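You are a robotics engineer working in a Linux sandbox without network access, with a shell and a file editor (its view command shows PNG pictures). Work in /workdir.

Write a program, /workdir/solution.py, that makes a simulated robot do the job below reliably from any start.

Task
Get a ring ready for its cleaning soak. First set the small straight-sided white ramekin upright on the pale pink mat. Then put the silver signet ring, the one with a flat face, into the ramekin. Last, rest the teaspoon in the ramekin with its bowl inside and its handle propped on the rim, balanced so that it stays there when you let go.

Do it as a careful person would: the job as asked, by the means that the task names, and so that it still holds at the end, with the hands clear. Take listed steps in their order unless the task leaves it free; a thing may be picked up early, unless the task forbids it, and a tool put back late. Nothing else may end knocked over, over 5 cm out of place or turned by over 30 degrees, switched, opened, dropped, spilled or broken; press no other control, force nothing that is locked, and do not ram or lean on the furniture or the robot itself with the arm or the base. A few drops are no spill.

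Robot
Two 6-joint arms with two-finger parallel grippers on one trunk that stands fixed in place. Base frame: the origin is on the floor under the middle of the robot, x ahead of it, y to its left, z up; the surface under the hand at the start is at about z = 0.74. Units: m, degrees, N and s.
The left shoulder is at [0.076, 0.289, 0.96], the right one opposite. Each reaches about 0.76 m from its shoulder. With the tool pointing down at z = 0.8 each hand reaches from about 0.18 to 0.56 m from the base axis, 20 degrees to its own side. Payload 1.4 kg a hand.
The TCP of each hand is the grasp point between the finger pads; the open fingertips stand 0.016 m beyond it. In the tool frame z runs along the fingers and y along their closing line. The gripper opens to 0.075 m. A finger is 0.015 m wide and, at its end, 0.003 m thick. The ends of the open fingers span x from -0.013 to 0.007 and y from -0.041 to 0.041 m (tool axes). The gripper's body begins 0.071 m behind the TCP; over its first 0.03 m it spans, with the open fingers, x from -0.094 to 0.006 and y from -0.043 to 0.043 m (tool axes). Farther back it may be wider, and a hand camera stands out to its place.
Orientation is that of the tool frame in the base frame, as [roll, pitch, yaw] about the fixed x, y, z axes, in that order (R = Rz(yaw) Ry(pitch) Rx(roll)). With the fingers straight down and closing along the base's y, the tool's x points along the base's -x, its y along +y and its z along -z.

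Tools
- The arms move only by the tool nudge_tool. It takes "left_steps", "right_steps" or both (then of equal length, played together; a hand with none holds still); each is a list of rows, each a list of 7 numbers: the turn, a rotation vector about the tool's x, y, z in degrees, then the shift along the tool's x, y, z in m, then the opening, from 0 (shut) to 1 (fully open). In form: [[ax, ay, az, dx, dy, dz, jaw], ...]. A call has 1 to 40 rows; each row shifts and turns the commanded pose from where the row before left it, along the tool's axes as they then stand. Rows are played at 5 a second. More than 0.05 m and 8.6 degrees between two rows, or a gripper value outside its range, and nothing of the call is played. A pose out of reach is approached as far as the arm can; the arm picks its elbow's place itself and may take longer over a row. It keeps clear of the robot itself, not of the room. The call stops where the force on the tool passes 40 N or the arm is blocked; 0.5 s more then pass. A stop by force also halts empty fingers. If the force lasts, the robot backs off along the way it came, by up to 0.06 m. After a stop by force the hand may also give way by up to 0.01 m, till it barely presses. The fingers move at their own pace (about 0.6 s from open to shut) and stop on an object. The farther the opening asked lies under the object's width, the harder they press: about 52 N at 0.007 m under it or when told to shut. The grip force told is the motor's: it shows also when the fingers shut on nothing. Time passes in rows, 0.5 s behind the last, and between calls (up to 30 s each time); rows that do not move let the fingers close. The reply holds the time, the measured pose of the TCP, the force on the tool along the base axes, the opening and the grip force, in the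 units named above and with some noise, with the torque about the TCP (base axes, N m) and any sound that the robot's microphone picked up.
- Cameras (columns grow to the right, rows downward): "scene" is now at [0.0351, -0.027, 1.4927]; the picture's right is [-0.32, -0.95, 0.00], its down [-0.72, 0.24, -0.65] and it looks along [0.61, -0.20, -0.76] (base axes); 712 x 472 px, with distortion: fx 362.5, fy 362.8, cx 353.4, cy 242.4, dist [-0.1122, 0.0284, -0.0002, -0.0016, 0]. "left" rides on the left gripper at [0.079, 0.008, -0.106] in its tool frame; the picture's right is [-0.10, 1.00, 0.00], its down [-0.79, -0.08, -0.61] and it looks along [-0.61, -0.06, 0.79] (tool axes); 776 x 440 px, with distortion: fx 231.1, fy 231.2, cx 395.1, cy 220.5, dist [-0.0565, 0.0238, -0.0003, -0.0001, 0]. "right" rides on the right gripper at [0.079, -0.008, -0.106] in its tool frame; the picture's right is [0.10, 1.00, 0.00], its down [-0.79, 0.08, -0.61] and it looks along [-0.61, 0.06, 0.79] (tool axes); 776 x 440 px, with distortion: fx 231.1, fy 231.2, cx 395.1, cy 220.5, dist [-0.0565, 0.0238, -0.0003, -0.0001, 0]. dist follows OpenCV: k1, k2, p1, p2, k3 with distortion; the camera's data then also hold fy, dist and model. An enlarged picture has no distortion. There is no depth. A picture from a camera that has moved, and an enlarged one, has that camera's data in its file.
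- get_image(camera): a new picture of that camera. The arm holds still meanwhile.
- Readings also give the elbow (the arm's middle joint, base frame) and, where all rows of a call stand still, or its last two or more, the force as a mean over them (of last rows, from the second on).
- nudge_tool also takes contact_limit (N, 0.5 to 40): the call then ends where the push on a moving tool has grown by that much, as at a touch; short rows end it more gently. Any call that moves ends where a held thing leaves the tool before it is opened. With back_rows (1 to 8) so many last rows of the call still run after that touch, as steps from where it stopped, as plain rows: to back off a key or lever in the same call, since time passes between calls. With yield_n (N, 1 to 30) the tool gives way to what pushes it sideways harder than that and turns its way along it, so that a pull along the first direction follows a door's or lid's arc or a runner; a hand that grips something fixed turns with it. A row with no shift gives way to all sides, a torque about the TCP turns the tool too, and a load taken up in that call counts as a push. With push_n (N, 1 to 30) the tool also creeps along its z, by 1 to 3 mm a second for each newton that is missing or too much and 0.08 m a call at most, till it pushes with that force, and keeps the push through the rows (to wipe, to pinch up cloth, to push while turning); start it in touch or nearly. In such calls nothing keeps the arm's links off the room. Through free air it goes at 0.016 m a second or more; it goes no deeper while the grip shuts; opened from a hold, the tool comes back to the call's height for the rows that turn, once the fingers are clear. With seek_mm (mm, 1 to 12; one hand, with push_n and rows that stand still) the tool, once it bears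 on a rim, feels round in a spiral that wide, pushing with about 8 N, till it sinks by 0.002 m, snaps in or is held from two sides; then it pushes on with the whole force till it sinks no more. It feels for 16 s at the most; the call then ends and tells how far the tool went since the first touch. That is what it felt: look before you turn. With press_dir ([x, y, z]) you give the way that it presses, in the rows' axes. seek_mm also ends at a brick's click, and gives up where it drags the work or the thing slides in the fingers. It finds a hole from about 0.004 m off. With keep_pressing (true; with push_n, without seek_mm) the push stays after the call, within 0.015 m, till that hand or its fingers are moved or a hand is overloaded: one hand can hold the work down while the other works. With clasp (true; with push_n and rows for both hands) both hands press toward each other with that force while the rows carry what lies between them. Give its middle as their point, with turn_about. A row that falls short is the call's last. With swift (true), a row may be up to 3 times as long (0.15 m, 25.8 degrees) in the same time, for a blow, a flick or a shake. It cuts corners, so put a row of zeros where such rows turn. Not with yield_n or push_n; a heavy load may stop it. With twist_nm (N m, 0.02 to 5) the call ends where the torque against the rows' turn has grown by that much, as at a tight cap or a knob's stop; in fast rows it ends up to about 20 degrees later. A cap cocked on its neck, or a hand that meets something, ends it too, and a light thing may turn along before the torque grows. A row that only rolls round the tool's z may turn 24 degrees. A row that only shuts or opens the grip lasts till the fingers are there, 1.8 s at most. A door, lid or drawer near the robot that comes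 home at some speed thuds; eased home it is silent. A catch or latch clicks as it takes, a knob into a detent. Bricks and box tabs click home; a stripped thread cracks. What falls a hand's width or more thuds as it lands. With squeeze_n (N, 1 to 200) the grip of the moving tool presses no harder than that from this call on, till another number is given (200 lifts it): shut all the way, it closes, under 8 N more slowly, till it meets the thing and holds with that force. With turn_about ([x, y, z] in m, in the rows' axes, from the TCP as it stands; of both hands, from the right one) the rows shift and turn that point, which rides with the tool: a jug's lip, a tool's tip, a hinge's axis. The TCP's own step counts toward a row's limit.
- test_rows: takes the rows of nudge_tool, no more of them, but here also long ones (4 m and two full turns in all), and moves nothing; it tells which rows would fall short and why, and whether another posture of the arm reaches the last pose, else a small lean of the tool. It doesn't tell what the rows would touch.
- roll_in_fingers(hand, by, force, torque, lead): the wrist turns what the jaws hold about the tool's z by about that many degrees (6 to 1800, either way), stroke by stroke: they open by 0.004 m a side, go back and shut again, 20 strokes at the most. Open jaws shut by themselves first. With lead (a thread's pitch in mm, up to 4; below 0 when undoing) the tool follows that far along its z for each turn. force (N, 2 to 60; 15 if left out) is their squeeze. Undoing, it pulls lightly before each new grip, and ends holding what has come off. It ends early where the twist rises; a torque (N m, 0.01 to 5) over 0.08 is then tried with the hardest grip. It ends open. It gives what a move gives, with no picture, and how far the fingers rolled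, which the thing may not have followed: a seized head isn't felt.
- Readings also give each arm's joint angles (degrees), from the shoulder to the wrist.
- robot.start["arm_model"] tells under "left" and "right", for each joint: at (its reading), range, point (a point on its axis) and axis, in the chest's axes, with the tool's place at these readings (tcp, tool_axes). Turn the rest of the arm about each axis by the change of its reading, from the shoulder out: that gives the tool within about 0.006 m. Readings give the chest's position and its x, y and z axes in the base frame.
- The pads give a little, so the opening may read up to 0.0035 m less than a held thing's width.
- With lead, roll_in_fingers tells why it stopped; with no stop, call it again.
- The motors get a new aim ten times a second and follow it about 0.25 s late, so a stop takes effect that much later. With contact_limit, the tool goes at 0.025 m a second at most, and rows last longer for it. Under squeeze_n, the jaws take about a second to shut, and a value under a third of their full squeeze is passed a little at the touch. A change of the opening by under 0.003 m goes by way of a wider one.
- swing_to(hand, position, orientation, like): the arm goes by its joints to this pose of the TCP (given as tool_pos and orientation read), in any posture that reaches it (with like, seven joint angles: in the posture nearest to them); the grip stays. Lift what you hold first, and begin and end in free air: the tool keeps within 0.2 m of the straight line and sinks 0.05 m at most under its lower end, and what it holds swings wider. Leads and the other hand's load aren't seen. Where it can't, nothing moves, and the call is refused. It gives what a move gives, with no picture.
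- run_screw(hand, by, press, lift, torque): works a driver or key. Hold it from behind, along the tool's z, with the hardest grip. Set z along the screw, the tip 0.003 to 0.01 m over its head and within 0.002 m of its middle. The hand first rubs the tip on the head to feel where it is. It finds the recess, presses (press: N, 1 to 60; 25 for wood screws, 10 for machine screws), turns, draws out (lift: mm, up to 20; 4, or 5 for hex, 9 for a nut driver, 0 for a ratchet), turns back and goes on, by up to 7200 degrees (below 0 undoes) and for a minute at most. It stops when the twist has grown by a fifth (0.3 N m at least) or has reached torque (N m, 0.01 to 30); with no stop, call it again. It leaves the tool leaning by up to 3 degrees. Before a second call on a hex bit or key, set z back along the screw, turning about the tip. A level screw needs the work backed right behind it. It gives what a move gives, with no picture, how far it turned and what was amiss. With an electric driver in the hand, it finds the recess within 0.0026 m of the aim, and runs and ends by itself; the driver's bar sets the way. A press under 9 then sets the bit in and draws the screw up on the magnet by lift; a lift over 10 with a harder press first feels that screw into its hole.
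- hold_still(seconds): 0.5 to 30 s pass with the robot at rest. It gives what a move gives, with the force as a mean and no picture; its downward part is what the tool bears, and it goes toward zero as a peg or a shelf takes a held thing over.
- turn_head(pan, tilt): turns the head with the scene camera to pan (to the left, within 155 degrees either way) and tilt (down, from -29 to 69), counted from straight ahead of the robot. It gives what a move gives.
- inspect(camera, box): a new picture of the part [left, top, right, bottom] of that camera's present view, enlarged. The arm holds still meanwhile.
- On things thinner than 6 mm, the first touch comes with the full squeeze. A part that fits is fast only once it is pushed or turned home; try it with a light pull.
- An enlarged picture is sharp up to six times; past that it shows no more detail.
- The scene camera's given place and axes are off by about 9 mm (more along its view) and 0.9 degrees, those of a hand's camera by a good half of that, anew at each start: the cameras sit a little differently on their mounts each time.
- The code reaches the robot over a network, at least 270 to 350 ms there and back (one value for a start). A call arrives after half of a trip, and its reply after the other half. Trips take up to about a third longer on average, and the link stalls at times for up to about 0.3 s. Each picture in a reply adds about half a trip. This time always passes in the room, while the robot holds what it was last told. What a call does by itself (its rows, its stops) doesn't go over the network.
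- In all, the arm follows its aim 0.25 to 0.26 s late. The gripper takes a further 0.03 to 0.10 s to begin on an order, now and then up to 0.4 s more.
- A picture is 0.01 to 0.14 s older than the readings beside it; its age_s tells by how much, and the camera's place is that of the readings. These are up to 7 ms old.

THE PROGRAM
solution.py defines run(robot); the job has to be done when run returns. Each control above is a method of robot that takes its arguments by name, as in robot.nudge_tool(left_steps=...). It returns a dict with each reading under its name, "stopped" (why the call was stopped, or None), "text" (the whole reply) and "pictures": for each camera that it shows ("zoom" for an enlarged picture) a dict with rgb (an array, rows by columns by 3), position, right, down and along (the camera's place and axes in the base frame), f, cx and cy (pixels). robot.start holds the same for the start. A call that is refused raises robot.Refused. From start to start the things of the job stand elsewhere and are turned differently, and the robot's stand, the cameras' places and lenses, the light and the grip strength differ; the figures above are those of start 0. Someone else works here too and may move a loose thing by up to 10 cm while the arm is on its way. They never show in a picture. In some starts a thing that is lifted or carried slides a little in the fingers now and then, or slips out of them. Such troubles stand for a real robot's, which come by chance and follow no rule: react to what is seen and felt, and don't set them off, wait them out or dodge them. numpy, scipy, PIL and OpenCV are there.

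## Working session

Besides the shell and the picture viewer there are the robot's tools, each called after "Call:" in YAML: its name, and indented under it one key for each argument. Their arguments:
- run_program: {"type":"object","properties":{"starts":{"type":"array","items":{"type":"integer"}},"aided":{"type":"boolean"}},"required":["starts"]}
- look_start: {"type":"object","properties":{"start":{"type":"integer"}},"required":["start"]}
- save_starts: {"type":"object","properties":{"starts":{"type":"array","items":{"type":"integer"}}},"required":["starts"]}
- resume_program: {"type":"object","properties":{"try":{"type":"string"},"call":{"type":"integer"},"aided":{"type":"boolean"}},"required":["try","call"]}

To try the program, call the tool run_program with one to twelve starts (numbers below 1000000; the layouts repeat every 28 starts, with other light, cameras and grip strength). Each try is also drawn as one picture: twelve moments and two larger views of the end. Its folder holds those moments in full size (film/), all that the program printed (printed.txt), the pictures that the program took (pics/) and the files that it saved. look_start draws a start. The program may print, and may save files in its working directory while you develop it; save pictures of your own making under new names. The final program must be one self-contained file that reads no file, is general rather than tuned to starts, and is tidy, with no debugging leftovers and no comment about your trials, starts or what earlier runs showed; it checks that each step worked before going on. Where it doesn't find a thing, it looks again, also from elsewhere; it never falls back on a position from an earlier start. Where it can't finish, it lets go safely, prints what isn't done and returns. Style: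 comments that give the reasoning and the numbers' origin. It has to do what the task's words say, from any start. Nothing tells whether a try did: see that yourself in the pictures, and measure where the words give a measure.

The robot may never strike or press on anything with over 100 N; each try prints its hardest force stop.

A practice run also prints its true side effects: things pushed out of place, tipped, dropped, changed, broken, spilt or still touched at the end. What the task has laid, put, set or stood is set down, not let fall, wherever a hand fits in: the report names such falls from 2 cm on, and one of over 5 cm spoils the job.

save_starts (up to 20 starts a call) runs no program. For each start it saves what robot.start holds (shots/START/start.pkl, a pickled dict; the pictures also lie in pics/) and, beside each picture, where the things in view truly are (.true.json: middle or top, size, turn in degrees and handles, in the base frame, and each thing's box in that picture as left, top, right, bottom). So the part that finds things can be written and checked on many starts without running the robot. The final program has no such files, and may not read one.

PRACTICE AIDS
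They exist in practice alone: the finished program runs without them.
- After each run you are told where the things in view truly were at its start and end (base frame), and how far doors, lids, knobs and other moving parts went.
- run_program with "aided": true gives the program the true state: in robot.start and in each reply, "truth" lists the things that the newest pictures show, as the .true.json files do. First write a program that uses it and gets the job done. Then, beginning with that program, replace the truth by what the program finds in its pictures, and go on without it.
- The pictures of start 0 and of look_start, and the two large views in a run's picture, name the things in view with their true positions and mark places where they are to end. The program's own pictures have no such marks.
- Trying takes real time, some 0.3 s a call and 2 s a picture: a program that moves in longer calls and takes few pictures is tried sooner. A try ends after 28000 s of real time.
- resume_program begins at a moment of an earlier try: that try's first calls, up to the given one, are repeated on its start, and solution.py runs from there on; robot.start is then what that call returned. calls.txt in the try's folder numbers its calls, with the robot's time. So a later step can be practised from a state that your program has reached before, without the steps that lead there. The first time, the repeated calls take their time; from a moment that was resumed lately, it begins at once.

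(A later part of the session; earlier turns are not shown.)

Call:
run_program:
  starts: [15]
  aided: true

```text
start 15: the program ran to its end; ended at 247 s after 127 calls; force stops 0; side effects: none; picture: runs/011_start15/film.png
truly, at the start (base frame, m): bead dish middle [0.434, -0.014, 0.761], turned 17.0 degrees; pink bead mat middle [0.388, -0.248, 0.742], turned 89.0 degrees; silver signet ring middle [0.396, 0.126, 0.748], turned 171.0 degrees; bead spoon middle [0.567, 0.111, 0.747], turned 139.0 degrees; short ruler middle [0.3, -0.235, 0.745], turned 88.0 degrees; long ruler middle [0.32, 0.118, 0.745], turned 95.0 degrees; blue bead mat middle [0.358, 0.118, 0.742], turned 89.0 degrees; spring bead stopper middle [0.417, 0.2, 0.749], turned 90.0 degrees; spring bead stopper middle [0.417, 0.26, 0.749], turned 90.0 degrees; silver loop earring middle [0.403, -0.406, 1.122], turned 90.0 degrees; silver disc earring middle [0.369, -0.459, 1.134], turned 90.0 degrees; wire script pendant middle [0.366, -0.481, 1.108], turned 90.0 degrees; far bead box lid middle [0.679, -0.06, 0.778], turned to -0.0 degrees (shut 0.0, open 115.0); purple bracelet middle [0.63, 0.345, 0.852], turned 90.0 degrees; beaded tassel earring middle [0.342, -0.511, 0.832], turned 90.0 degrees; branch earring stand middle [0.332, -0.486, 0.966], turned 90.0 degrees
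truly, at the end (base frame, m): bead dish middle [0.382, -0.23, 0.761], turned -3.0 degrees; pink bead mat middle [0.388, -0.248, 0.742], turned 89.0 degrees; silver signet ring middle [0.387, -0.056, 0.746], turned -41.0 degrees; bead spoon middle [0.567, 0.111, 0.747], turned 139.0 degrees; blue bead mat middle [0.358, 0.117, 0.742], turned 89.0 degrees; long ruler middle [0.32, 0.118, 0.745], turned 96.0 degrees; short ruler middle [0.3, -0.235, 0.745], turned 88.0 degrees; spring bead stopper middle [0.416, 0.2, 0.749], turned 90.0 degrees; grey bead middle [0.595, -0.231, 0.748], turned -180.0 degrees; grey bead middle [0.596, -0.241, 0.748], turned 95.0 degrees; sky blue bead middle [0.586, -0.254, 0.748], turned -118.0 degrees; sky blue bead middle [0.585, -0.264, 0.748], turned 17.0 degrees; far bead box lid middle [0.679, -0.06, 0.778], turned to -0.0 degrees (shut 0.0, open 115.0); sky blue bead middle [0.595, -0.263, 0.748], turned 127.0 degrees; sky blue bead middle [0.585, -0.273, 0.748], turned 95.0 degrees; far bead box middle [0.679, -0.059, 0.758], turned 90.0 degrees
truly, parts that move: far bead box lid turns from 0 (shut) to 115 (open) degrees: -0 at the start, -0 to -0 on the way, -0 at the end; rear top drawer slides from 0 (shut) to 305 (open) mm: 0 at the start, 0 to 0 on the way, 0 at the end; red link turns from 0 (shut) to 75 (open) degrees: 0 at the start, 0 to 0 on the way, 0 at the end; near bead box lid turns from 0 (shut) to 115 (open) degrees: -0 at the start, -0 to -0 on the way, -0 at the end
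Looking again, as the ring is not where it was.
Looking again, as the ramekin is not where it was.
Looking again, as the ramekin is not where it was.
Looking again, as the right arm stopped: stopped in row 17 (right hand): the held thing left the tool; the commanded pose is now the measured one.
Looking again, as the ring is not in the fingers.
Looking again, as the ramekin is not where it was.
Looking again, as the ramekin is not where it was.
CRASH Traceback (most recent call last):
  File "/workdir/dev/spy.py", line 71, in run
    try: run0(R())
         ~~~~^^^^^
  File "solution.py", line 1010, in run
    if job.next_step():
       ~~~~~~~~~~~~~^^
  File "/workdir/dev/spy.py", line 35, in g
    if before: before(*a, **k)
               ~~~~~~^^^^^^^^^
  File "/workdir/dev/spy.py", line 69, in count
    if S['rounds'] > G.get('_ROUNDS', 99): raise RuntimeError('round limit of the trial')
                                           ^^^^^^^^^^^^^^^^^^^^^^^^^^^^^^^^^^^^^^^^^^^^^^
RuntimeError: round limit of the trial
```

```bash
cd /workdir; wc -l solution.py; head -150 runs/011_start15/out.txt | cut -c1-190
```

```text
1023 solution.py
    0 c0       TRUE ramekin (0.434, -0.014, 0.761) 17.0 0
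    0 c0       TRUE ring (0.396, 0.126, 0.748) 171.0 0
    0 c0       TRUE spoon (0.567, 0.111, 0.747) 139.0 0
    4 c1   move left (120.7 408.1 954.0 | 60 -0 1) err (-1.7 -0.1 -1.0 | -0 -0 1) F [1.4, -1.3, 0.0] w 0.0198
    7 c2   move right (175.1 -257.3 954.2 | 20 -0 0) err (-2.5 -0.1 -0.8 | 0 -0 0) F [2.7, 1.3, 2.5] w 0.0201
    9 c4   pic 0 scene 
    9 c4 BENCH 331 (363.0 127.0 744.0 | 89 0 0) (392.4 -237.9 744.0 | 88 0 0)
    9 c4   locate left 354 shift [5.6 6.4 0.7] skew [-0.3 -1.2  0.6]
    9 c4   locate right 373 shift [ 6.9  9.  -0.4] skew [-1.6 -2.1 -0.7]
    9 c5   pic 1 scene zoom
    9 c5   anywhere ramekin 0.79 (437.9 -5.8 744.0 | 0 0 0) 0.15 (370.8 -15.2 744.0 | 0 0 0)
    9 c5   fit ramekin 0.79 (437.9 -5.8 744.0 | 0 0 0)
    9 c5 TRANSFER ramekin (437.9 -5.8 744.0 | 0 0 0)
    9 c5   ROUTE ramekin ('right', 'hold', '(-23.3 23.3 14.0 | 45 20 0)', 'goal', '(392.4 -217.9 744.0 | 345 0 0)')
   15 c6   move right (411.9 17.5 826.8 | 45 19 -0) err (-2.7 0.0 -2.2 | 0 -1 -0) F [-3.1, -1.9, -1.0] w 0.0752
   15 c7   pic 2 right 
   15 c7   locate right 141 shift [5.7 9.  0.3] skew [-1.1 -1.4 -1.3]
   15 c7   fit ramekin 0.73 (439.7 -4.3 744.0 | 0 0 0)
   17 c8   move right (415.8 17.2 792.3 | 45 20 0) err (-0.5 -1.7 -1.7 | -0 -0 0) F [-2.9, -2.1, 2.4] w 0.0294
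   17 c9   pic 3 right 
   17 c9   locate right 127 shift [ 5.2 10.   0.6] skew [-1.1 -1.2 -1.1]
   17 c9   fit ramekin 0.61 (440.4 -4.6 744.0 | 0 0 0)
   20 c10   move right (415.2 18.1 756.6 | 45 20 0) err (-2.0 -0.7 -1.4 | 0 0 0) F [-1.5, -1.6, 1.5] w 0.0294
   22 c11       TRUE ramekin (0.435, -0.016, 0.762) 15.0 0
   22 c11   grip 0 -> 0.0065 (416.0 17.0 755.0 | 45 20 -0)
   26 c12       TRUE ramekin (0.381, -0.231, 0.779) -3.0 4
   26 c12   move right (370.3 -190.5 775.7 | 30 19 0) err (-5.6 -1.2 -2.3 | -0 -1 0) F [5.1, 2.6, -3.8] w 0.006
   26 c13       TRUE ramekin (0.381, -0.231, 0.778) -3.0 4
   26 c13   pic 4 right 
   26 c13   locate right 255 shift [4.5 9.5 1.7] skew [-1.2 -0.9 -1.1]
   28 c14       TRUE ramekin (0.382, -0.23, 0.763) -4.0 4
   28 c14   move right (371.1 -189.4 760.5 | 30 19 0) err (-4.9 -0.1 6.5 | -0 -1 0) F [-4.5, -1.1, 11.2] w 0.006
   30 c15       TRUE ramekin (0.382, -0.23, 0.761) -3.0 0
   30 c15   grip 0.03 -> 0.0298 (370.9 -189.5 761.4 | 30 19 0)
   32 c16   move right (369.5 -189.9 816.7 | 30 19 0) err (-1.4 -0.4 -2.3 | 0 -0 0) F [1.5, -0.2, -2.1] w 0.0298
   32 c16 STEP False 3
   35 c17   move right (177.2 -257.8 957.4 | 20 0 -0) err (-0.3 -0.5 2.4 | -0 0 -0) F [2.1, -0.8, 1.4] w 0.0199
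   35 c18   pic 5 scene 
   35 c18 BENCH 360 (363.7 127.3 744.0 | 89 0 0) (393.1 -237.4 744.0 | 88 0 0)
   35 c19   pic 6 scene zoom
   35 c19   anywhere ramekin 0.72 (385.3 -220.9 744.0 | 0 0 0) 0.15 (269.5 -357.7 744.0 | 0 0 0)
   35 c19   fit ramekin 0.72 (385.3 -220.9 744.0 | 0 0 0)
   35 c20   pic 7 scene zoom
   35 c20   fit spoon2 0.10 (394.0 -227.3 753.5 | -94 22 0)
   35 c20   fit spoon2 0.14 (394.6 -212.4 788.0 | 108 -22 0)
   35 c20   fit ring 0.16 (398.6 -218.1 749.0 | 0 0 0)
   35 c21   pic 8 scene zoom
   35 c21   anywhere ring 0.69 (400.9 134.6 744.0 | 0 0 0) 0.37 (338.1 -20.1 744.0 | 0 0 0)
   35 c21   fit ring 0.69 (400.9 134.6 744.0 | 0 0 0)
   35 c21 TRANSFER ring (400.9 134.6 744.0 | 0 0 0)
   35 c21   ROUTE ring ('right', 'hold', '(0.0 0.0 1.6 | 45 15 0)', 'goal', '(385.3 -220.9 749.0 | 330 0 0)')
   45 c22   move right (397.1 130.7 792.3 | 45 14 -0) err (-3.8 -4.0 -9.7 | -0 -1 -0) F [-4.9, -8.0, -0.6] w 0.0752
   45 c23       TRUE ring (0.391, 0.084, 0.748) 178.0 1
   45 c23   pic 9 right 
   45 c23   locate right 110 shift [ 6.7  9.  -1.4] skew [-1.1 -1.9 -1.2]
   45 c23   fit ring 0.05 (404.4 129.9 744.0 | 0 0 0)
   45 c23   SETBACK in confirm the ring is not where it was
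   47 c24       TRUE ring (0.39, 0.075, 0.748) 179.0 0
   47 c24   move right (398.5 127.6 814.2 | 45 14 -1) err (-0.8 -2.6 -4.8 | -0 -1 0) F [-5.9, -7.8, 0.1] w 0.0752
   52 c25   move right (175.4 -258.1 953.1 | 20 -1 -0) err (-2.2 -0.9 -1.9 | 0 -1 -0) F [-3.4, 1.1, -2.3] w 0.0204
   52 c26   pic 10 scene 
   52 c26 BENCH 351 (363.1 126.4 744.0 | 89 0 0) (392.6 -238.3 744.0 | 88 0 0)
   52 c27   pic 11 scene zoom
   52 c27   anywhere ramekin 0.72 (384.8 -222.0 744.0 | 0 0 0) 0.18 (265.9 -356.7 744.0 | 0 0 0)
   52 c27   fit ramekin 0.72 (384.8 -222.0 744.0 | 0 0 0)
   52 c28   pic 12 scene zoom
   52 c28   fit spoon2 0.11 (390.9 -231.0 753.5 | -102 22 0)
   52 c28   fit spoon2 0.14 (392.6 -210.8 788.0 | 110 -22 0)
   52 c28   fit ring 0.16 (398.8 -219.3 749.0 | 0 0 0)
   52 c29   pic 13 scene zoom
   52 c29   anywhere ring 0.69 (394.0 82.4 744.0 | 0 0 0) 0.39 (308.0 272.9 744.0 | 0 0 0)
   52 c29   fit ring 0.69 (394.0 82.4 744.0 | 0 0 0)
   52 c29 TRANSFER ring (394.0 82.4 744.0 | 0 0 0)
   52 c29   ROUTE ring ('right', 'hold', '(0.0 0.0 1.6 | 45 15 0)', 'goal', '(384.8 -222.0 749.0 | 330 0 0)')
   61 c30   move right (391.1 80.5 797.6 | 45 15 -0) err (-2.9 -2.0 -4.4 | 0 -0 -0) F [-8.2, -8.4, 1.1] w 0.0747
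   61 c31   pic 14 right 
   61 c31   locate right 134 shift [ 5.6  9.7 -0.3] skew [-1.1 -1.9 -1.2]
   61 c31   fit ring 0.63 (395.0 84.2 744.0 | 0 0 0)
   64 c32   move right (393.7 82.6 764.4 | 45 15 0) err (-1.2 -1.6 -2.6 | -0 -0 0) F [-0.1, 0.8, 1.7] w 0.042
   64 c33   pic 15 right 
   64 c33   locate right 114 shift [ 6.3  8.4 -0.2] skew [-1.2 -1.1 -1. ]
   64 c33   fit ring 0.67 (397.5 82.2 744.0 | 0 0 0)
   66 c34   move right (395.4 82.0 746.2 | 45 15 -0) err (-2.1 -0.2 4.6 | 0 -0 -0) F [-4.7, -5.3, 6.1] w 0.0421
   68 c35       TRUE ring (0.392, 0.078, 0.748) -169.0 0
   68 c35   grip 0 -> 0.0245 (395.3 84.4 746.2 | 45 15 0)
   73 c36       TRUE ring (0.379, -0.231, 0.795) 162.0 2
   73 c36   move right (382.2 -223.0 792.0 | 15 15 -0) err (-2.5 -1.0 -1.6 | 0 -0 -0) F [3.7, 1.9, -0.8] w 0.0245
   73 c37   pic 16 right 
   73 c37   locate right 195 shift [4.9 9.4 1.9] skew [-1.4 -1.  -1. ]
   73 c37   fit ramekin 0.15 (378.0 -216.0 744.0 | 0 0 0)
   73 c37   SETBACK in confirm the ramekin is not where it was
   79 c38       TRUE ring (0.393, 0.071, 0.76) -168.0 1
   79 c38   move right (394.0 79.8 760.7 | 45 14 -0) err (-3.5 -2.4 -2.9 | -0 -1 -0) F [-6.4, -9.0, 1.5] w 0.0245
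   79 c39   pic 17 right 
   79 c39   locate right 113 shift [ 6.6  6.7 -0.2] skew [-1.1 -1.8 -1.3]
   81 c40       TRUE ring (0.393, 0.074, 0.748) -168.0 0
   81 c40   move right (395.4 80.2 746.5 | 45 14 0) err (-2.1 -2.0 4.9 | 0 -1 0) F [2.9, 1.7, 4.8] w 0.0245
   82 c41   grip 0.042 -> 0.0423 (399.3 77.1 746.6 | 45 15 -0)
   85 c42   move right (400.0 74.8 816.4 | 45 14 -1) err (0.7 -2.3 -2.6 | -0 -0 -0) F [1.3, 0.6, -2.5] w 0.0425
   90 c43   move right (175.0 -257.9 953.6 | 20 -1 -0) err (-2.6 -0.6 -1.4 | -0 -1 -0) F [-3.0, 0.4, -2.3] w 0.0198
   90 c44   pic 18 scene 
   90 c44 BENCH 347 (363.1 126.3 744.0 | 89 0 0) (392.8 -238.7 744.0 | 88 0 0)
   90 c45   pic 19 scene zoom
   90 c45   anywhere ramekin 0.72 (385.1 -222.7 744.0 | 0 0 0) 0.20 (267.5 -303.5 744.0 | 0 0 0)
   90 c45   fit ramekin 0.72 (385.1 -222.7 744.0 | 0 0 0)
   90 c46   pic 20 scene zoom
   90 c46   fit spoon2 0.12 (393.1 -229.7 753.5 | -90 22 0)
   90 c46   fit spoon2 0.14 (397.1 -215.8 788.0 | 106 -22 0)
   90 c46   fit ring 0.15 (399.1 -220.0 749.0 | 0 0 0)
   90 c46   anywhere ring 0.35 (337.3 -20.6 744.0 | 0 0 0) 0.32 (297.9 -321.2 744.0 | 0 0 0)
   90 c47   pic 21 scene zoom
   90 c47   anywhere ring 0.41 (586.2 0.0 744.0 | 0 0 0) 0.38 (727.1 -303.2 744.0 | 0 0 0)
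   90 c48   pic 22 scene zoom
   90 c48   anywhere ring 0.45 (209.7 -465.7 744.0 | 0 0 0) 0.38 (264.3 -467.2 744.0 | 0 0 0)
   90 c49   pic 23 scene zoom
   90 c49   anywhere ring 0.69 (397.2 80.9 744.0 | 0 0 0) 0.37 (310.5 272.7 744.0 | 0 0 0)
   90 c49   fit ring 0.69 (397.2 80.9 744.0 | 0 0 0)
   90 c49 TRANSFER ring (397.2 80.9 744.0 | 0 0 0)
   90 c49   ROUTE ring ('right', 'hold', '(0.0 0.0 1.6 | 45 15 0)', 'goal', '(385.1 -222.7 749.0 | 330 0 0)')
   99 c50   move right (394.7 77.0 797.7 | 45 15 -0) err (-2.5 -3.9 -4.3 | 0 -0 -0) F [-6.4, -9.3, 0.9] w 0.075
   99 c51   pic 24 right 
   99 c51   locate right 134 shift [ 6.1  9.2 -0.3] skew [-1.2 -1.8 -1.1]
   99 c51   fit ring 0.58 (398.9 83.7 744.0 | 0 0 0)
  102 c52   move right (397.7 82.4 764.0 | 45 15 0) err (-1.2 -1.2 -3.0 | -0 -0 0) F [3.6, 4.2, 1.7] w 0.051
  102 c53   pic 25 right 
  102 c53   locate right 116 shift [ 4.6  8.3 -0.1] skew [-1.1 -1.7 -0.9]
  102 c53   fit ring 0.65 (399.2 81.2 744.0 | 0 0 0)
  104 c54   move right (396.8 79.2 746.3 | 45 15 0) err (-2.3 -1.9 4.8 | -0 -0 0) F [-2.4, -2.6, 4.1] w 0.0419
  106 c55       TRUE ring (0.394, 0.073, 0.748) -170.0 3
  106 c55   grip 0 -> 0.0243 (398.5 81.2 746.4 | 45 15 0)
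  111 c56       TRUE ring (0.378, -0.232, 0.795) 160.0 4
  111 c56   move right (382.4 -223.6 792.0 | 15 15 0) err (-2.7 -0.9 -1.6 | 0 -0 0) F [4.8, 1.4, -1.2] w 0.0243
  111 c57   pic 26 right 
  111 c57   locate right 191 shift [4.9 9.1 1.8] skew [-1.4 -1.  -1. ]
  111 c57   fit ramekin 0.16 (387.1 -221.7 744.0 | 0 0 0)
  111 c57   SETBACK in confirm the ramekin is not where it was
  116 c58       TRUE ring (0.394, 0.068, 0.76) -170.0 4
  116 c58   move right (396.8 78.9 760.6 | 45 14 -0) err (-2.4 -2.2 -3.0 | -0 -1 -0) F [-5.8, -6.6, -0.3] w 0.0243
  116 c59   pic 27 right 
  116 c59   locate right 113 shift [ 6.8  8.6 -0.5] skew [-1.2 -1.8 -1.2]
  119 c60       TRUE ring (0.393, 0.071, 0.748) -170.0 3
  119 c60   move right (398.9 80.8 746.3 | 45 15 0) err (-0.3 -0.4 4.8 | -0 0 0) F [3.5, 3.6, 5.6] w 0.0243
  120 c61       TRUE ring (0.394, 0.07, 0.748) -170.0 0
  120 c61   grip 0.042 -> 0.0418 (397.7 82.4 746.2 | 45 15 1)
  122 c62   move right (395.5 80.2 818.3 | 45 15 1) err (-2.2 -2.2 -0.7 | -0 -0 0) F [1.7, 2.4, -2.5] w 0.0418
  127 c63   move right (176.6 -259.7 954.1 | 20 -1 -0) err (-1.0 -2.4 -0.9 | 0 -1 -0) F [-3.7, 1.1, -3.8] w 0.0199
  127 c64   pic 28 scene 
  127 c64 BENCH 357 (363.2 126.8 744.0 | 89 0 0) (392.7 -238.2 744.0 | 88 0 0)
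  127 c65   pic 29 scene zoom
  127 c65   anywhere ramekin 0.72 (384.9 -222.0 744.0 | 0 0 0) 0.17 (268.9 -308.9 744.0 | 0 0 0)
```

```bash
cd /workdir; ls; wc -l src/*.py dev/*.py; cat build.sh; cat dev/tail.py; ls runs | tail
```

```text
build.sh
dev
pics
runs
shots
solution.py
src
start0
tools_truth.py
v
   158 src/a_head.py
   210 src/b_eyes.py
   162 src/c_arm.py
    83 src/d_bench.py
   402 src/e_job.py
    30 dev/base.py
   529 dev/eyes.py
    32 dev/kin.py
    11 dev/mont.py
    87 dev/motion.py
  1015 dev/prog.py
    52 dev/reg.py
    74 dev/spy.py
     8 dev/tail.py
  2853 total
cd /workdir/src; cat a_head.py b_eyes.py c_arm.py d_bench.py e_job.py > /workdir/dev/prog.py
if [ "$1" = final ]; then cp /workdir/dev/prog.py /workdir/solution.py; else cat /workdir/dev/prog.py /workdir/dev/tail.py > /workdir/solution.py; fi


# ======== development tail: logging only ========
import sys as _sys
_sys.path.insert(0, '/workdir/dev')
import spy as _spy
run = _spy.wrap(globals())
_ROUNDS = 8
005_start3
005_start31
005_start59
006_start3
007_start4
007_start9
008_start9
009_start9
010_start15
011_start15
```

```bash
cd /workdir; cat src/a_head.py src/b_eyes.py
```

```text
"""Ramekin onto the pink mat, signet ring into it, teaspoon propped on its rim.

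The program goes round one loop: park the arms, survey the bench with the head camera,
and do the first step that the survey shows to be undone. A slip or a thing that has been
moved merely ends the present round, and the last round is the check of the finished job.

The arms' readings are some millimetres and degrees off, so the two mats serve as
landmarks: each hand picture is fitted to their edges, which tells where that hand truly is.

Units are m and degrees. A pose is [x, y, z, heading, tilt, lean] in the base frame.
A hand's pose is that of the point between its fingertips. With all angles at zero the
fingers point down, close along y and have their camera on the -x side; tilt swings the
fingertips away from the camera's side, and lean lowers one finger against the other.
"""
from collections import namedtuple
from itertools import product

import cv2
import numpy as np
from scipy.ndimage import distance_transform_edt, map_coordinates, maximum_filter
from scipy.optimize import least_squares
from scipy.spatial.transform import Rotation


class Setback(Exception):
    """A step did not go as planned, and the bench has to be looked at afresh."""


# ---------------------------------------------------------------- geometry

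def turn(vector):
    """Rotation matrix of a rotation vector."""
    return Rotation.from_rotvec(vector, degrees=True).as_matrix()


def turn_vector(matrix):
    return Rotation.from_matrix(matrix).as_rotvec(degrees=True)


def wrap(angle):
    return (angle + 180) % 360 - 180


def bearing(offset):
    return np.degrees(np.arctan2(offset[..., 1], offset[..., 0]))


def apart(a, b):
    """Distance as seen from above."""
    return np.linalg.norm(np.asarray(a)[..., :2] - np.asarray(b)[..., :2], axis=-1)


def grid(*values):
    """All combinations of the values given for each coordinate, one to a row."""
    return np.array(list(product(*map(np.atleast_1d, values))), float)


def frame(pose):
    """Rotation matrices of poses. Like the next four, it takes arrays of poses too."""
    angles = np.reshape(pose, (-1, 6))[:, [3, 5, 4]] * [1, 1, -1]
    matrices = Rotation.from_euler('ZXY', angles, degrees=True).as_matrix()
    return matrices.reshape(*np.shape(pose)[:-1], 3, 3)


def as_pose(position, matrix):
    angles = Rotation.from_matrix(matrix.reshape(-1, 3, 3)).as_euler('ZXY', degrees=True)
    return np.concatenate([position, (angles[:, [0, 2, 1]] * [1, -1, 1]).reshape(position.shape)], -1)


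def compose(a, b):
    """Pose b, given in the frame of pose a, in the base frame."""
    return as_pose(a[..., :3] + (frame(a) @ b[..., :3, None])[..., 0], frame(a) @ frame(b))


def invert(pose):
    back = frame(pose).swapaxes(-1, -2)
    return as_pose(-(back @ pose[..., :3, None])[..., 0], back)


def place(pose, points):
    """Points, given in the frame of a pose, in the base frame."""
    moved = points.reshape(-1, 3) @ frame(pose).swapaxes(-1, -2) + pose[..., None, :3]
    return moved.reshape(pose.shape[:-1] + points.shape)


def raised(pose, height):
    return pose + np.array([0, 0, height, 0, 0, 0])


def edges(corners, step):
    """Points along a line of corners, each paired with one just ahead to give its direction.

    Outlines run counter-clockwise as the camera sees them.
    """
    corners, pairs = np.asarray(corners, float), []
    for a, b in zip(corners, corners[1:]):
        length = np.linalg.norm(b - a)
        count = max(1, round(length / step))
        at = a + np.outer((np.arange(count) + 0.5) / count, b - a)
        pairs.append(np.stack([at, at + 1e-4 * (b - a) / length], 1))
    return np.concatenate(pairs)


def circle(radius, z, count):
    angle = np.linspace(0, 2 * np.pi, count + 1)
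    return edges(np.c_[radius * np.cos(angle), radius * np.sin(angle), np.full(count + 1, z)], 1)


# ---------------------------------------------------------------- measures
# Sizes of the things and of the fingers were measured in calibrated close-up pictures.

TABLE, MAT = 0.740, 0.744                       # heights of the bench top and of the mats' tops
MAT_SIZES = np.array([[0.360, 0.245], [0.325, 0.275]])                      # blue, pink
RIM, FLOOR = 0.035, 0.005                       # the ramekin's rim and floor above its foot
RIM_INSIDE, RIM_OUTSIDE, FLOOR_RADIUS = 0.032, 0.037, 0.030

# A finger, by height above its end: its thickness, and how far its slanting back edge
# reaches in x. Its straight front edge stands at x = FRONT.
FINGER = np.array([[0.000, 0.0025, 0.005], [0.015, 0.005, 0.014], [0.027, 0.0072, 0.023],
                   [0.040, 0.0126, 0.036], [0.055, 0.019, 0.057], [0.087, 0.030, 0.095]])
FRONT = -0.006
FULL_OPENING = 0.075
CAMERA_BOX = grid([-0.105, -0.055], [-0.03, 0.03], [0.10, 0.15])
TIP = np.array([0.001, 0.0, 0.016])             # between the fingertips, in the tool frame
DOWN = np.diag([-1.0, 1.0, -1.0])               # the tool frame at zero angles


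def finger_corners(opening):
    """Corners of the fingers' cross-sections in the hand's frame, as [finger, level, corner]."""
    return np.array([[[(x, side * (opening / 2 + out), up) for x in (FRONT, back) for out in (0, thick)]
                      for up, thick, back in FINGER] for side in (-1, 1)])


def mat_edges(size):
    return edges(np.array([[1, 1, 0], [-1, 1, 0], [-1, -1, 0], [1, -1, 0], [1, 1, 0]]) * [*size / 2, 0], 0.006)


# The teaspoon as it lies, from the bowl's tip to the handle's end: x from the middle of
# the bowl, half the width, and the height of the edge.
SPOON_PROFILE = np.array([
    [-0.023, 0.002, 0.0075], [-0.019, 0.0072, 0.008], [-0.010, 0.012, 0.009], [0.001, 0.014, 0.010],
    [0.011, 0.0127, 0.011], [0.018, 0.009, 0.0115], [0.023, 0.003, 0.012], [0.034, 0.002, 0.012],
    [0.046, 0.0024, 0.0105], [0.066, 0.003, 0.006], [0.086, 0.004, 0.003], [0.108, 0.0043, 0.002],
    [0.114, 0.003, 0.003], [0.116, 0.000, 0.003]])


def spoon_edges(profile):
    return np.concatenate([edges(profile * [1, -1, 1], 0.003), edges(profile[::-1], 0.003)])


# parts: pieces of the outline that must all be seen, each with the way that brightness
#     steps outward across it (0 on mirror-like metal, where it may go either way)
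# level: height of the first part; round: whether every heading looks the same
Shape = namedtuple('Shape', 'parts level round')
RAMEKIN_SHAPE = Shape([(circle(RIM_INSIDE, 0.034, 60), 1), (circle(RIM_OUTSIDE, 0.034, 60), -1)], 0.034, True)
RING_SHAPE = Shape([(circle(0.0122, 0.003, 40), 0), (circle(0.009, 0.003, 32), 0)], 0.003, True)
SPOON_SHAPE = Shape([(spoon_edges(SPOON_PROFILE[:7]), 0), (spoon_edges(SPOON_PROFILE[6:]), 0)], 0.010, False)
BOWL_SHAPE = SPOON_SHAPE._replace(parts=SPOON_SHAPE.parts[:1])


# ---------------------------------------------------------------- pictures

def sample(image, pixels):
    return map_coordinates(image, [pixels[..., 1], pixels[..., 0]], order=1, cval=np.nan)


class View:
    """A picture with its camera. Fits correct position and axes; clear is 0 behind the fingers."""

    def __init__(self, picture):
        self.rgb = np.asarray(picture['rgb'], np.float32)
        self.clear = np.ones(self.rgb.shape[:2], np.float32)
        self.position = np.array(picture['position'], float)
        axes = np.column_stack([picture['right'], picture['down'], picture['along']])
        self.axes = Rotation.from_matrix(axes).as_matrix()
        self.focal = np.array([picture['f'], picture.get('fy', picture['f'])])
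        self.middle = np.array([picture['cx'], picture['cy']])
        self.distortion = picture.get('dist', np.zeros(5))

    def project(self, points, position=None, axes=None):
        """Pixels of points, optionally for another place of the camera (OpenCV's lens model)."""
        if position is None:
            position, axes = self.position, self.axes
        ray = (points - position) @ axes
        x, y = np.moveaxis(ray[..., :2] / np.maximum(ray[..., 2:], 0.01), -1, 0)
        k1, k2, p1, p2, k3 = self.distortion
        r = x * x + y * y
        radial = 1 + r * (k1 + r * (k2 + r * k3))
        bent = [x * radial + 2 * p1 * x * y + p2 * (r + 2 * x * x),
                y * radial + 2 * p2 * x * y + p1 * (r + 2 * y * y)]
        return np.stack(bent, -1) * self.focal + self.middle

    def warmth(self):
        """log(red / blue), which shadows leave alone; nan on dark things, which are no surface.

        The blue mat reads about -0.2, the pink one 0.07 and wood 0.5, give or take 0.15 of cast.
        """
        rgb = cv2.GaussianBlur(self.rgb, (0, 0), 0.7) + 8
        return np.where(rgb.max(2) > 95, np.log(rgb[..., 0] / rgb[..., 2]), np.nan)

    def resample(self, image, points, outside):
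        pixels = np.clip(self.project(points), -9, 9999).astype(np.float32)
        return cv2.remap(image, pixels, None, cv2.INTER_LINEAR, borderValue=outside)


def fit_edges(image, outline, doubt, spans, accept):
    """The parameters that lay outline(parameters) on edges where the image rises outward.

    Each round looks for the edges within a shorter span (pixels) across the outline.
    doubt is how far off each parameter may be; what the picture leaves open stays at zero.
    accept(inside, outside) sorts out edges of other things. Also returns how many points fit.
    """
    found = np.zeros(len(doubt))
    for span in spans:
        at, ahead = outline(found * doubt).swapaxes(0, 1)
        normal = (ahead - at)[:, ::-1] * [-1, 1]
        normal /= np.linalg.norm(normal, axis=1, keepdims=True) + 1e-12
        offsets = np.arange(-span - 3, span + 3.1, 0.25)
        values = sample(image, at[:, None] + offsets[:, None] * normal[:, None])
        rise = np.where(accept(values[:, :-24], values[:, 24:]), values[:, 15:-9] - values[:, 9:-15], 0)
        rise = np.nan_to_num(rise)
        seen = rise.max(1) > 0.05
        edge = at + offsets[12:-12][rise.argmax(1), None] * normal

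        def misfit(x):
            return ((outline(x * doubt)[:, 0] - edge) * normal).sum(1)[seen]

        # Neighbouring points err together, so the prior counts as much as several of them.
        scale = max(span / 6, 0.6)
        found = least_squares(lambda x: np.r_[misfit(x), 2 * x], found, f_scale=scale,
                              loss='soft_l1' if span > 15 else 'cauchy', diff_step=1e-4).x
    return found * doubt, int((np.abs(misfit(found)) < 1).sum())


def fit_mats(view, scene, doubt, spans):
    """Fit scene(parameters) = (camera position, camera axes, poses of the mats) to the mats' edges."""
    outlines = [mat_edges(size) for size in MAT_SIZES]

    def outline(x):
        position, axes, mats = scene(x)
        points = np.concatenate([place(*pair) for pair in zip(mats, outlines)])
        # Where a mat's side faces the camera, its colour ends at the foot of that side.
        facing = np.cross(position - points[:, 0], points[:, 1] - points[:, 0])[:, 2] > 0
        points[facing, :, 2] = TABLE
        return view.project(points, position, axes)

    return fit_edges(view.warmth(), outline, np.array(doubt), spans,
                     lambda mat, wood: (wood > 0.2) & (mat < 0.28) & (wood - mat > 0.17))


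def square(centre, half, pixel, z):
    """Points of a level square, as [index along x, index along y]."""
    steps = np.arange(-half, half, pixel)
    x, y = np.meshgrid(centre[0] + steps, centre[1] + steps, indexing='ij')
    return np.stack([x, y, np.full_like(x, z)], -1)


def guess_mats(view):
    """Rough poses of the mats: rectangles of their sizes that are cooler than the wood around."""
    pixel = 0.004
    points = square([0.3, 0.0], 0.7, pixel, MAT)
    warm = np.clip(np.nan_to_num(view.resample(view.warmth(), points, np.nan) - 0.28), -0.5, 0.2)
    window, mats = square([0, 0], 60.5 * pixel, pixel, 0) + [pixel / 2, pixel / 2, 0], []
    for size in MAT_SIZES:
        best = (-np.inf, None)
        for heading in range(0, 180, 3):
            beyond = beyond_mat(np.array([0, 0, 0, heading, 0, 0.0]), size, window)
            band = np.sign(beyond) * (np.abs(beyond) < 0.016)
            score = cv2.filter2D(warm, -1, band / np.abs(band).sum(), borderType=cv2.BORDER_CONSTANT)
            if score.max() > best[0]:
                best = (score.max(), np.r_[points.reshape(-1, 3)[score.argmax()], heading, 0, 0])
        mats.append(best[1])
        # The blue mat stands out most and is found first; blanked, it leaves the pink one.
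        warm[beyond_mat(best[1], size, points) < 0.004] = 0
    return np.array(mats)


def beyond_mat(mat, size, points):
    """How far points lie outside a mat; negative on it."""
    return (np.abs(((points - mat[:3]) @ frame(mat))[..., :2]) - size / 2).max(-1)


class Chart:
    """Part of a picture redrawn from above, for matching outlines by their direction.

    Directions, unlike shades, are the same under any light and on mirror-like metal.
    Places and directions in the chart are complex numbers x + iy.
    """
    PIXEL = 0.0008

    def __init__(self, view, centre, half, z):
        self.eye, self.z = view.position, z
        self.points = square(centre, half, self.PIXEL, z)
        self.seen = cv2.erode(view.resample(view.clear, self.points, 0), np.ones((5, 5))) > 0.99
        self.seen[[0, -1]] = self.seen[:, [0, -1]] = False
        light = cv2.GaussianBlur(np.log(view.resample(view.rgb, self.points, 0) + 20), (0, 0), 0.7)
        slope = np.gradient(light, axis=0) + 1j * np.gradient(light, axis=1)
        # Slopes well under 4 % a pixel are grain and soft shadow, and hardly count.
        power = (np.abs(slope) ** 2).sum(2) + 3 * 0.04 ** 2
        self.rising = self.seen * slope.sum(2) / np.sqrt(3 * power)
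        self.crossing = self.seen * (slope ** 2).sum(2) / power

    def flatten(self, points, z):
        """Where the rays to these points cross the level z."""
        ray = points - self.eye
        at = self.eye + ray * (z - self.eye[2]) / ray[..., 2:]
        return at[..., 0] + 1j * at[..., 1]

    def trace(self, outline):
        """Pixel indices and outward normals of an outline."""
        at = (self.flatten(outline, self.z) - complex(*self.points[0, 0, :2])) / self.PIXEL
        normal = 1j * (at[..., 0] - at[..., 1])
        index = [np.clip(np.rint(part), 0, len(self.seen) - 1).astype(int)
                 for part in (at[..., 0].real, at[..., 0].imag)]
        return tuple(index), normal / np.abs(normal)

    def score(self, shape, poses, ramekin=None):
        """How well the shape fits at each pose: 0 for nothing, 1 for a perfect outline.

        Given a ramekin, the shape is taken to be in it, partly hidden by its wall.
        """
        total = 1
        for outline, sign in shape.parts:
            outline = place(poses, outline)
            index, normal = self.trace(outline)
            seen = self.seen[index]
            if ramekin is not None:
                rim = ramekin[2] + RIM
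                through = np.abs(self.flatten(outline[..., 0, :], rim) - complex(*ramekin[:2]))
                seen = seen & ((through < RIM_INSIDE - 0.002) | (outline[..., 0, 2] > rim - 0.002))
            agree = sign * self.rising[index] / normal if sign else self.crossing[index] / normal ** 2
            mean = (agree.real * seen).sum(-1) / np.maximum(seen.sum(-1), 0.5 * seen.shape[-1])
            total = total * np.maximum(mean, 0)
        return total ** (1 / len(shape.parts))

    def refine(self, shape, poses, ramekin=None):
        """The best pose at or near the given ones, and its score."""
        nearby = grid(range(-2, 3), range(-2, 3), 0, 0 if shape.round else range(-2, 3), 0, 0)
        for step in (1, 0.5, 0.25):
            best = poses[self.score(shape, poses, ramekin).argmax()]
            poses = best + step * nearby * [0.001, 0.001, 0, 1, 0, 0]
        scores = self.score(shape, poses, ramekin)
        return poses[scores.argmax()], scores.max()

    def near(self, shape, pose, reach, ramekin=None):
        """The best fit within reach of a pose, and within 12 degrees of its heading."""
        steps = np.arange(-reach, reach + 1e-4, 0.0015)
        return self.refine(shape, pose + grid(steps, steps, 0, 0 if shape.round else range(-12, 13, 3), 0, 0),
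                           ramekin)

    def anywhere(self, shape, allowed):
        """Fits of a thing that lies flat, best first. Its first part alone points out where to try."""
        outline, sign = shape.parts[0]
        middle, hits = len(self.seen) // 2, 0
        for heading in [0] if shape.round else range(0, 180, 20):
            pose = raised(np.r_[self.points[middle, middle], heading, 0, 0], -shape.level)
            (i, j), normal = self.trace(place(pose, outline))
            kernel = np.zeros((101, 101), complex)
            np.add.at(kernel, (i - middle + 50, j - middle + 50), sign * normal if sign else normal ** 2)
            field = self.rising if sign else self.crossing
            hits = np.maximum(hits, sum(cv2.filter2D(part(field).astype(np.float32), -1, part(kernel))
                                        for part in (np.real, np.imag)))
        peaks = (hits == maximum_filter(hits, 15)) & (hits > 0)
        spots = self.points[peaks][np.argsort(-hits[peaks])] - [0, 0, shape.level]
        steps = [-0.002, 0, 0.002]
        tries = grid(steps, steps, 0, 0 if shape.round else range(0, 360, 3), 0, 0)
        fits = [self.refine(shape, np.r_[spot, 0, 0, 0] + tries) for spot in spots[allowed(spots)][:20]]
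        return sorted(fits, key=lambda fit: -fit[1])
```

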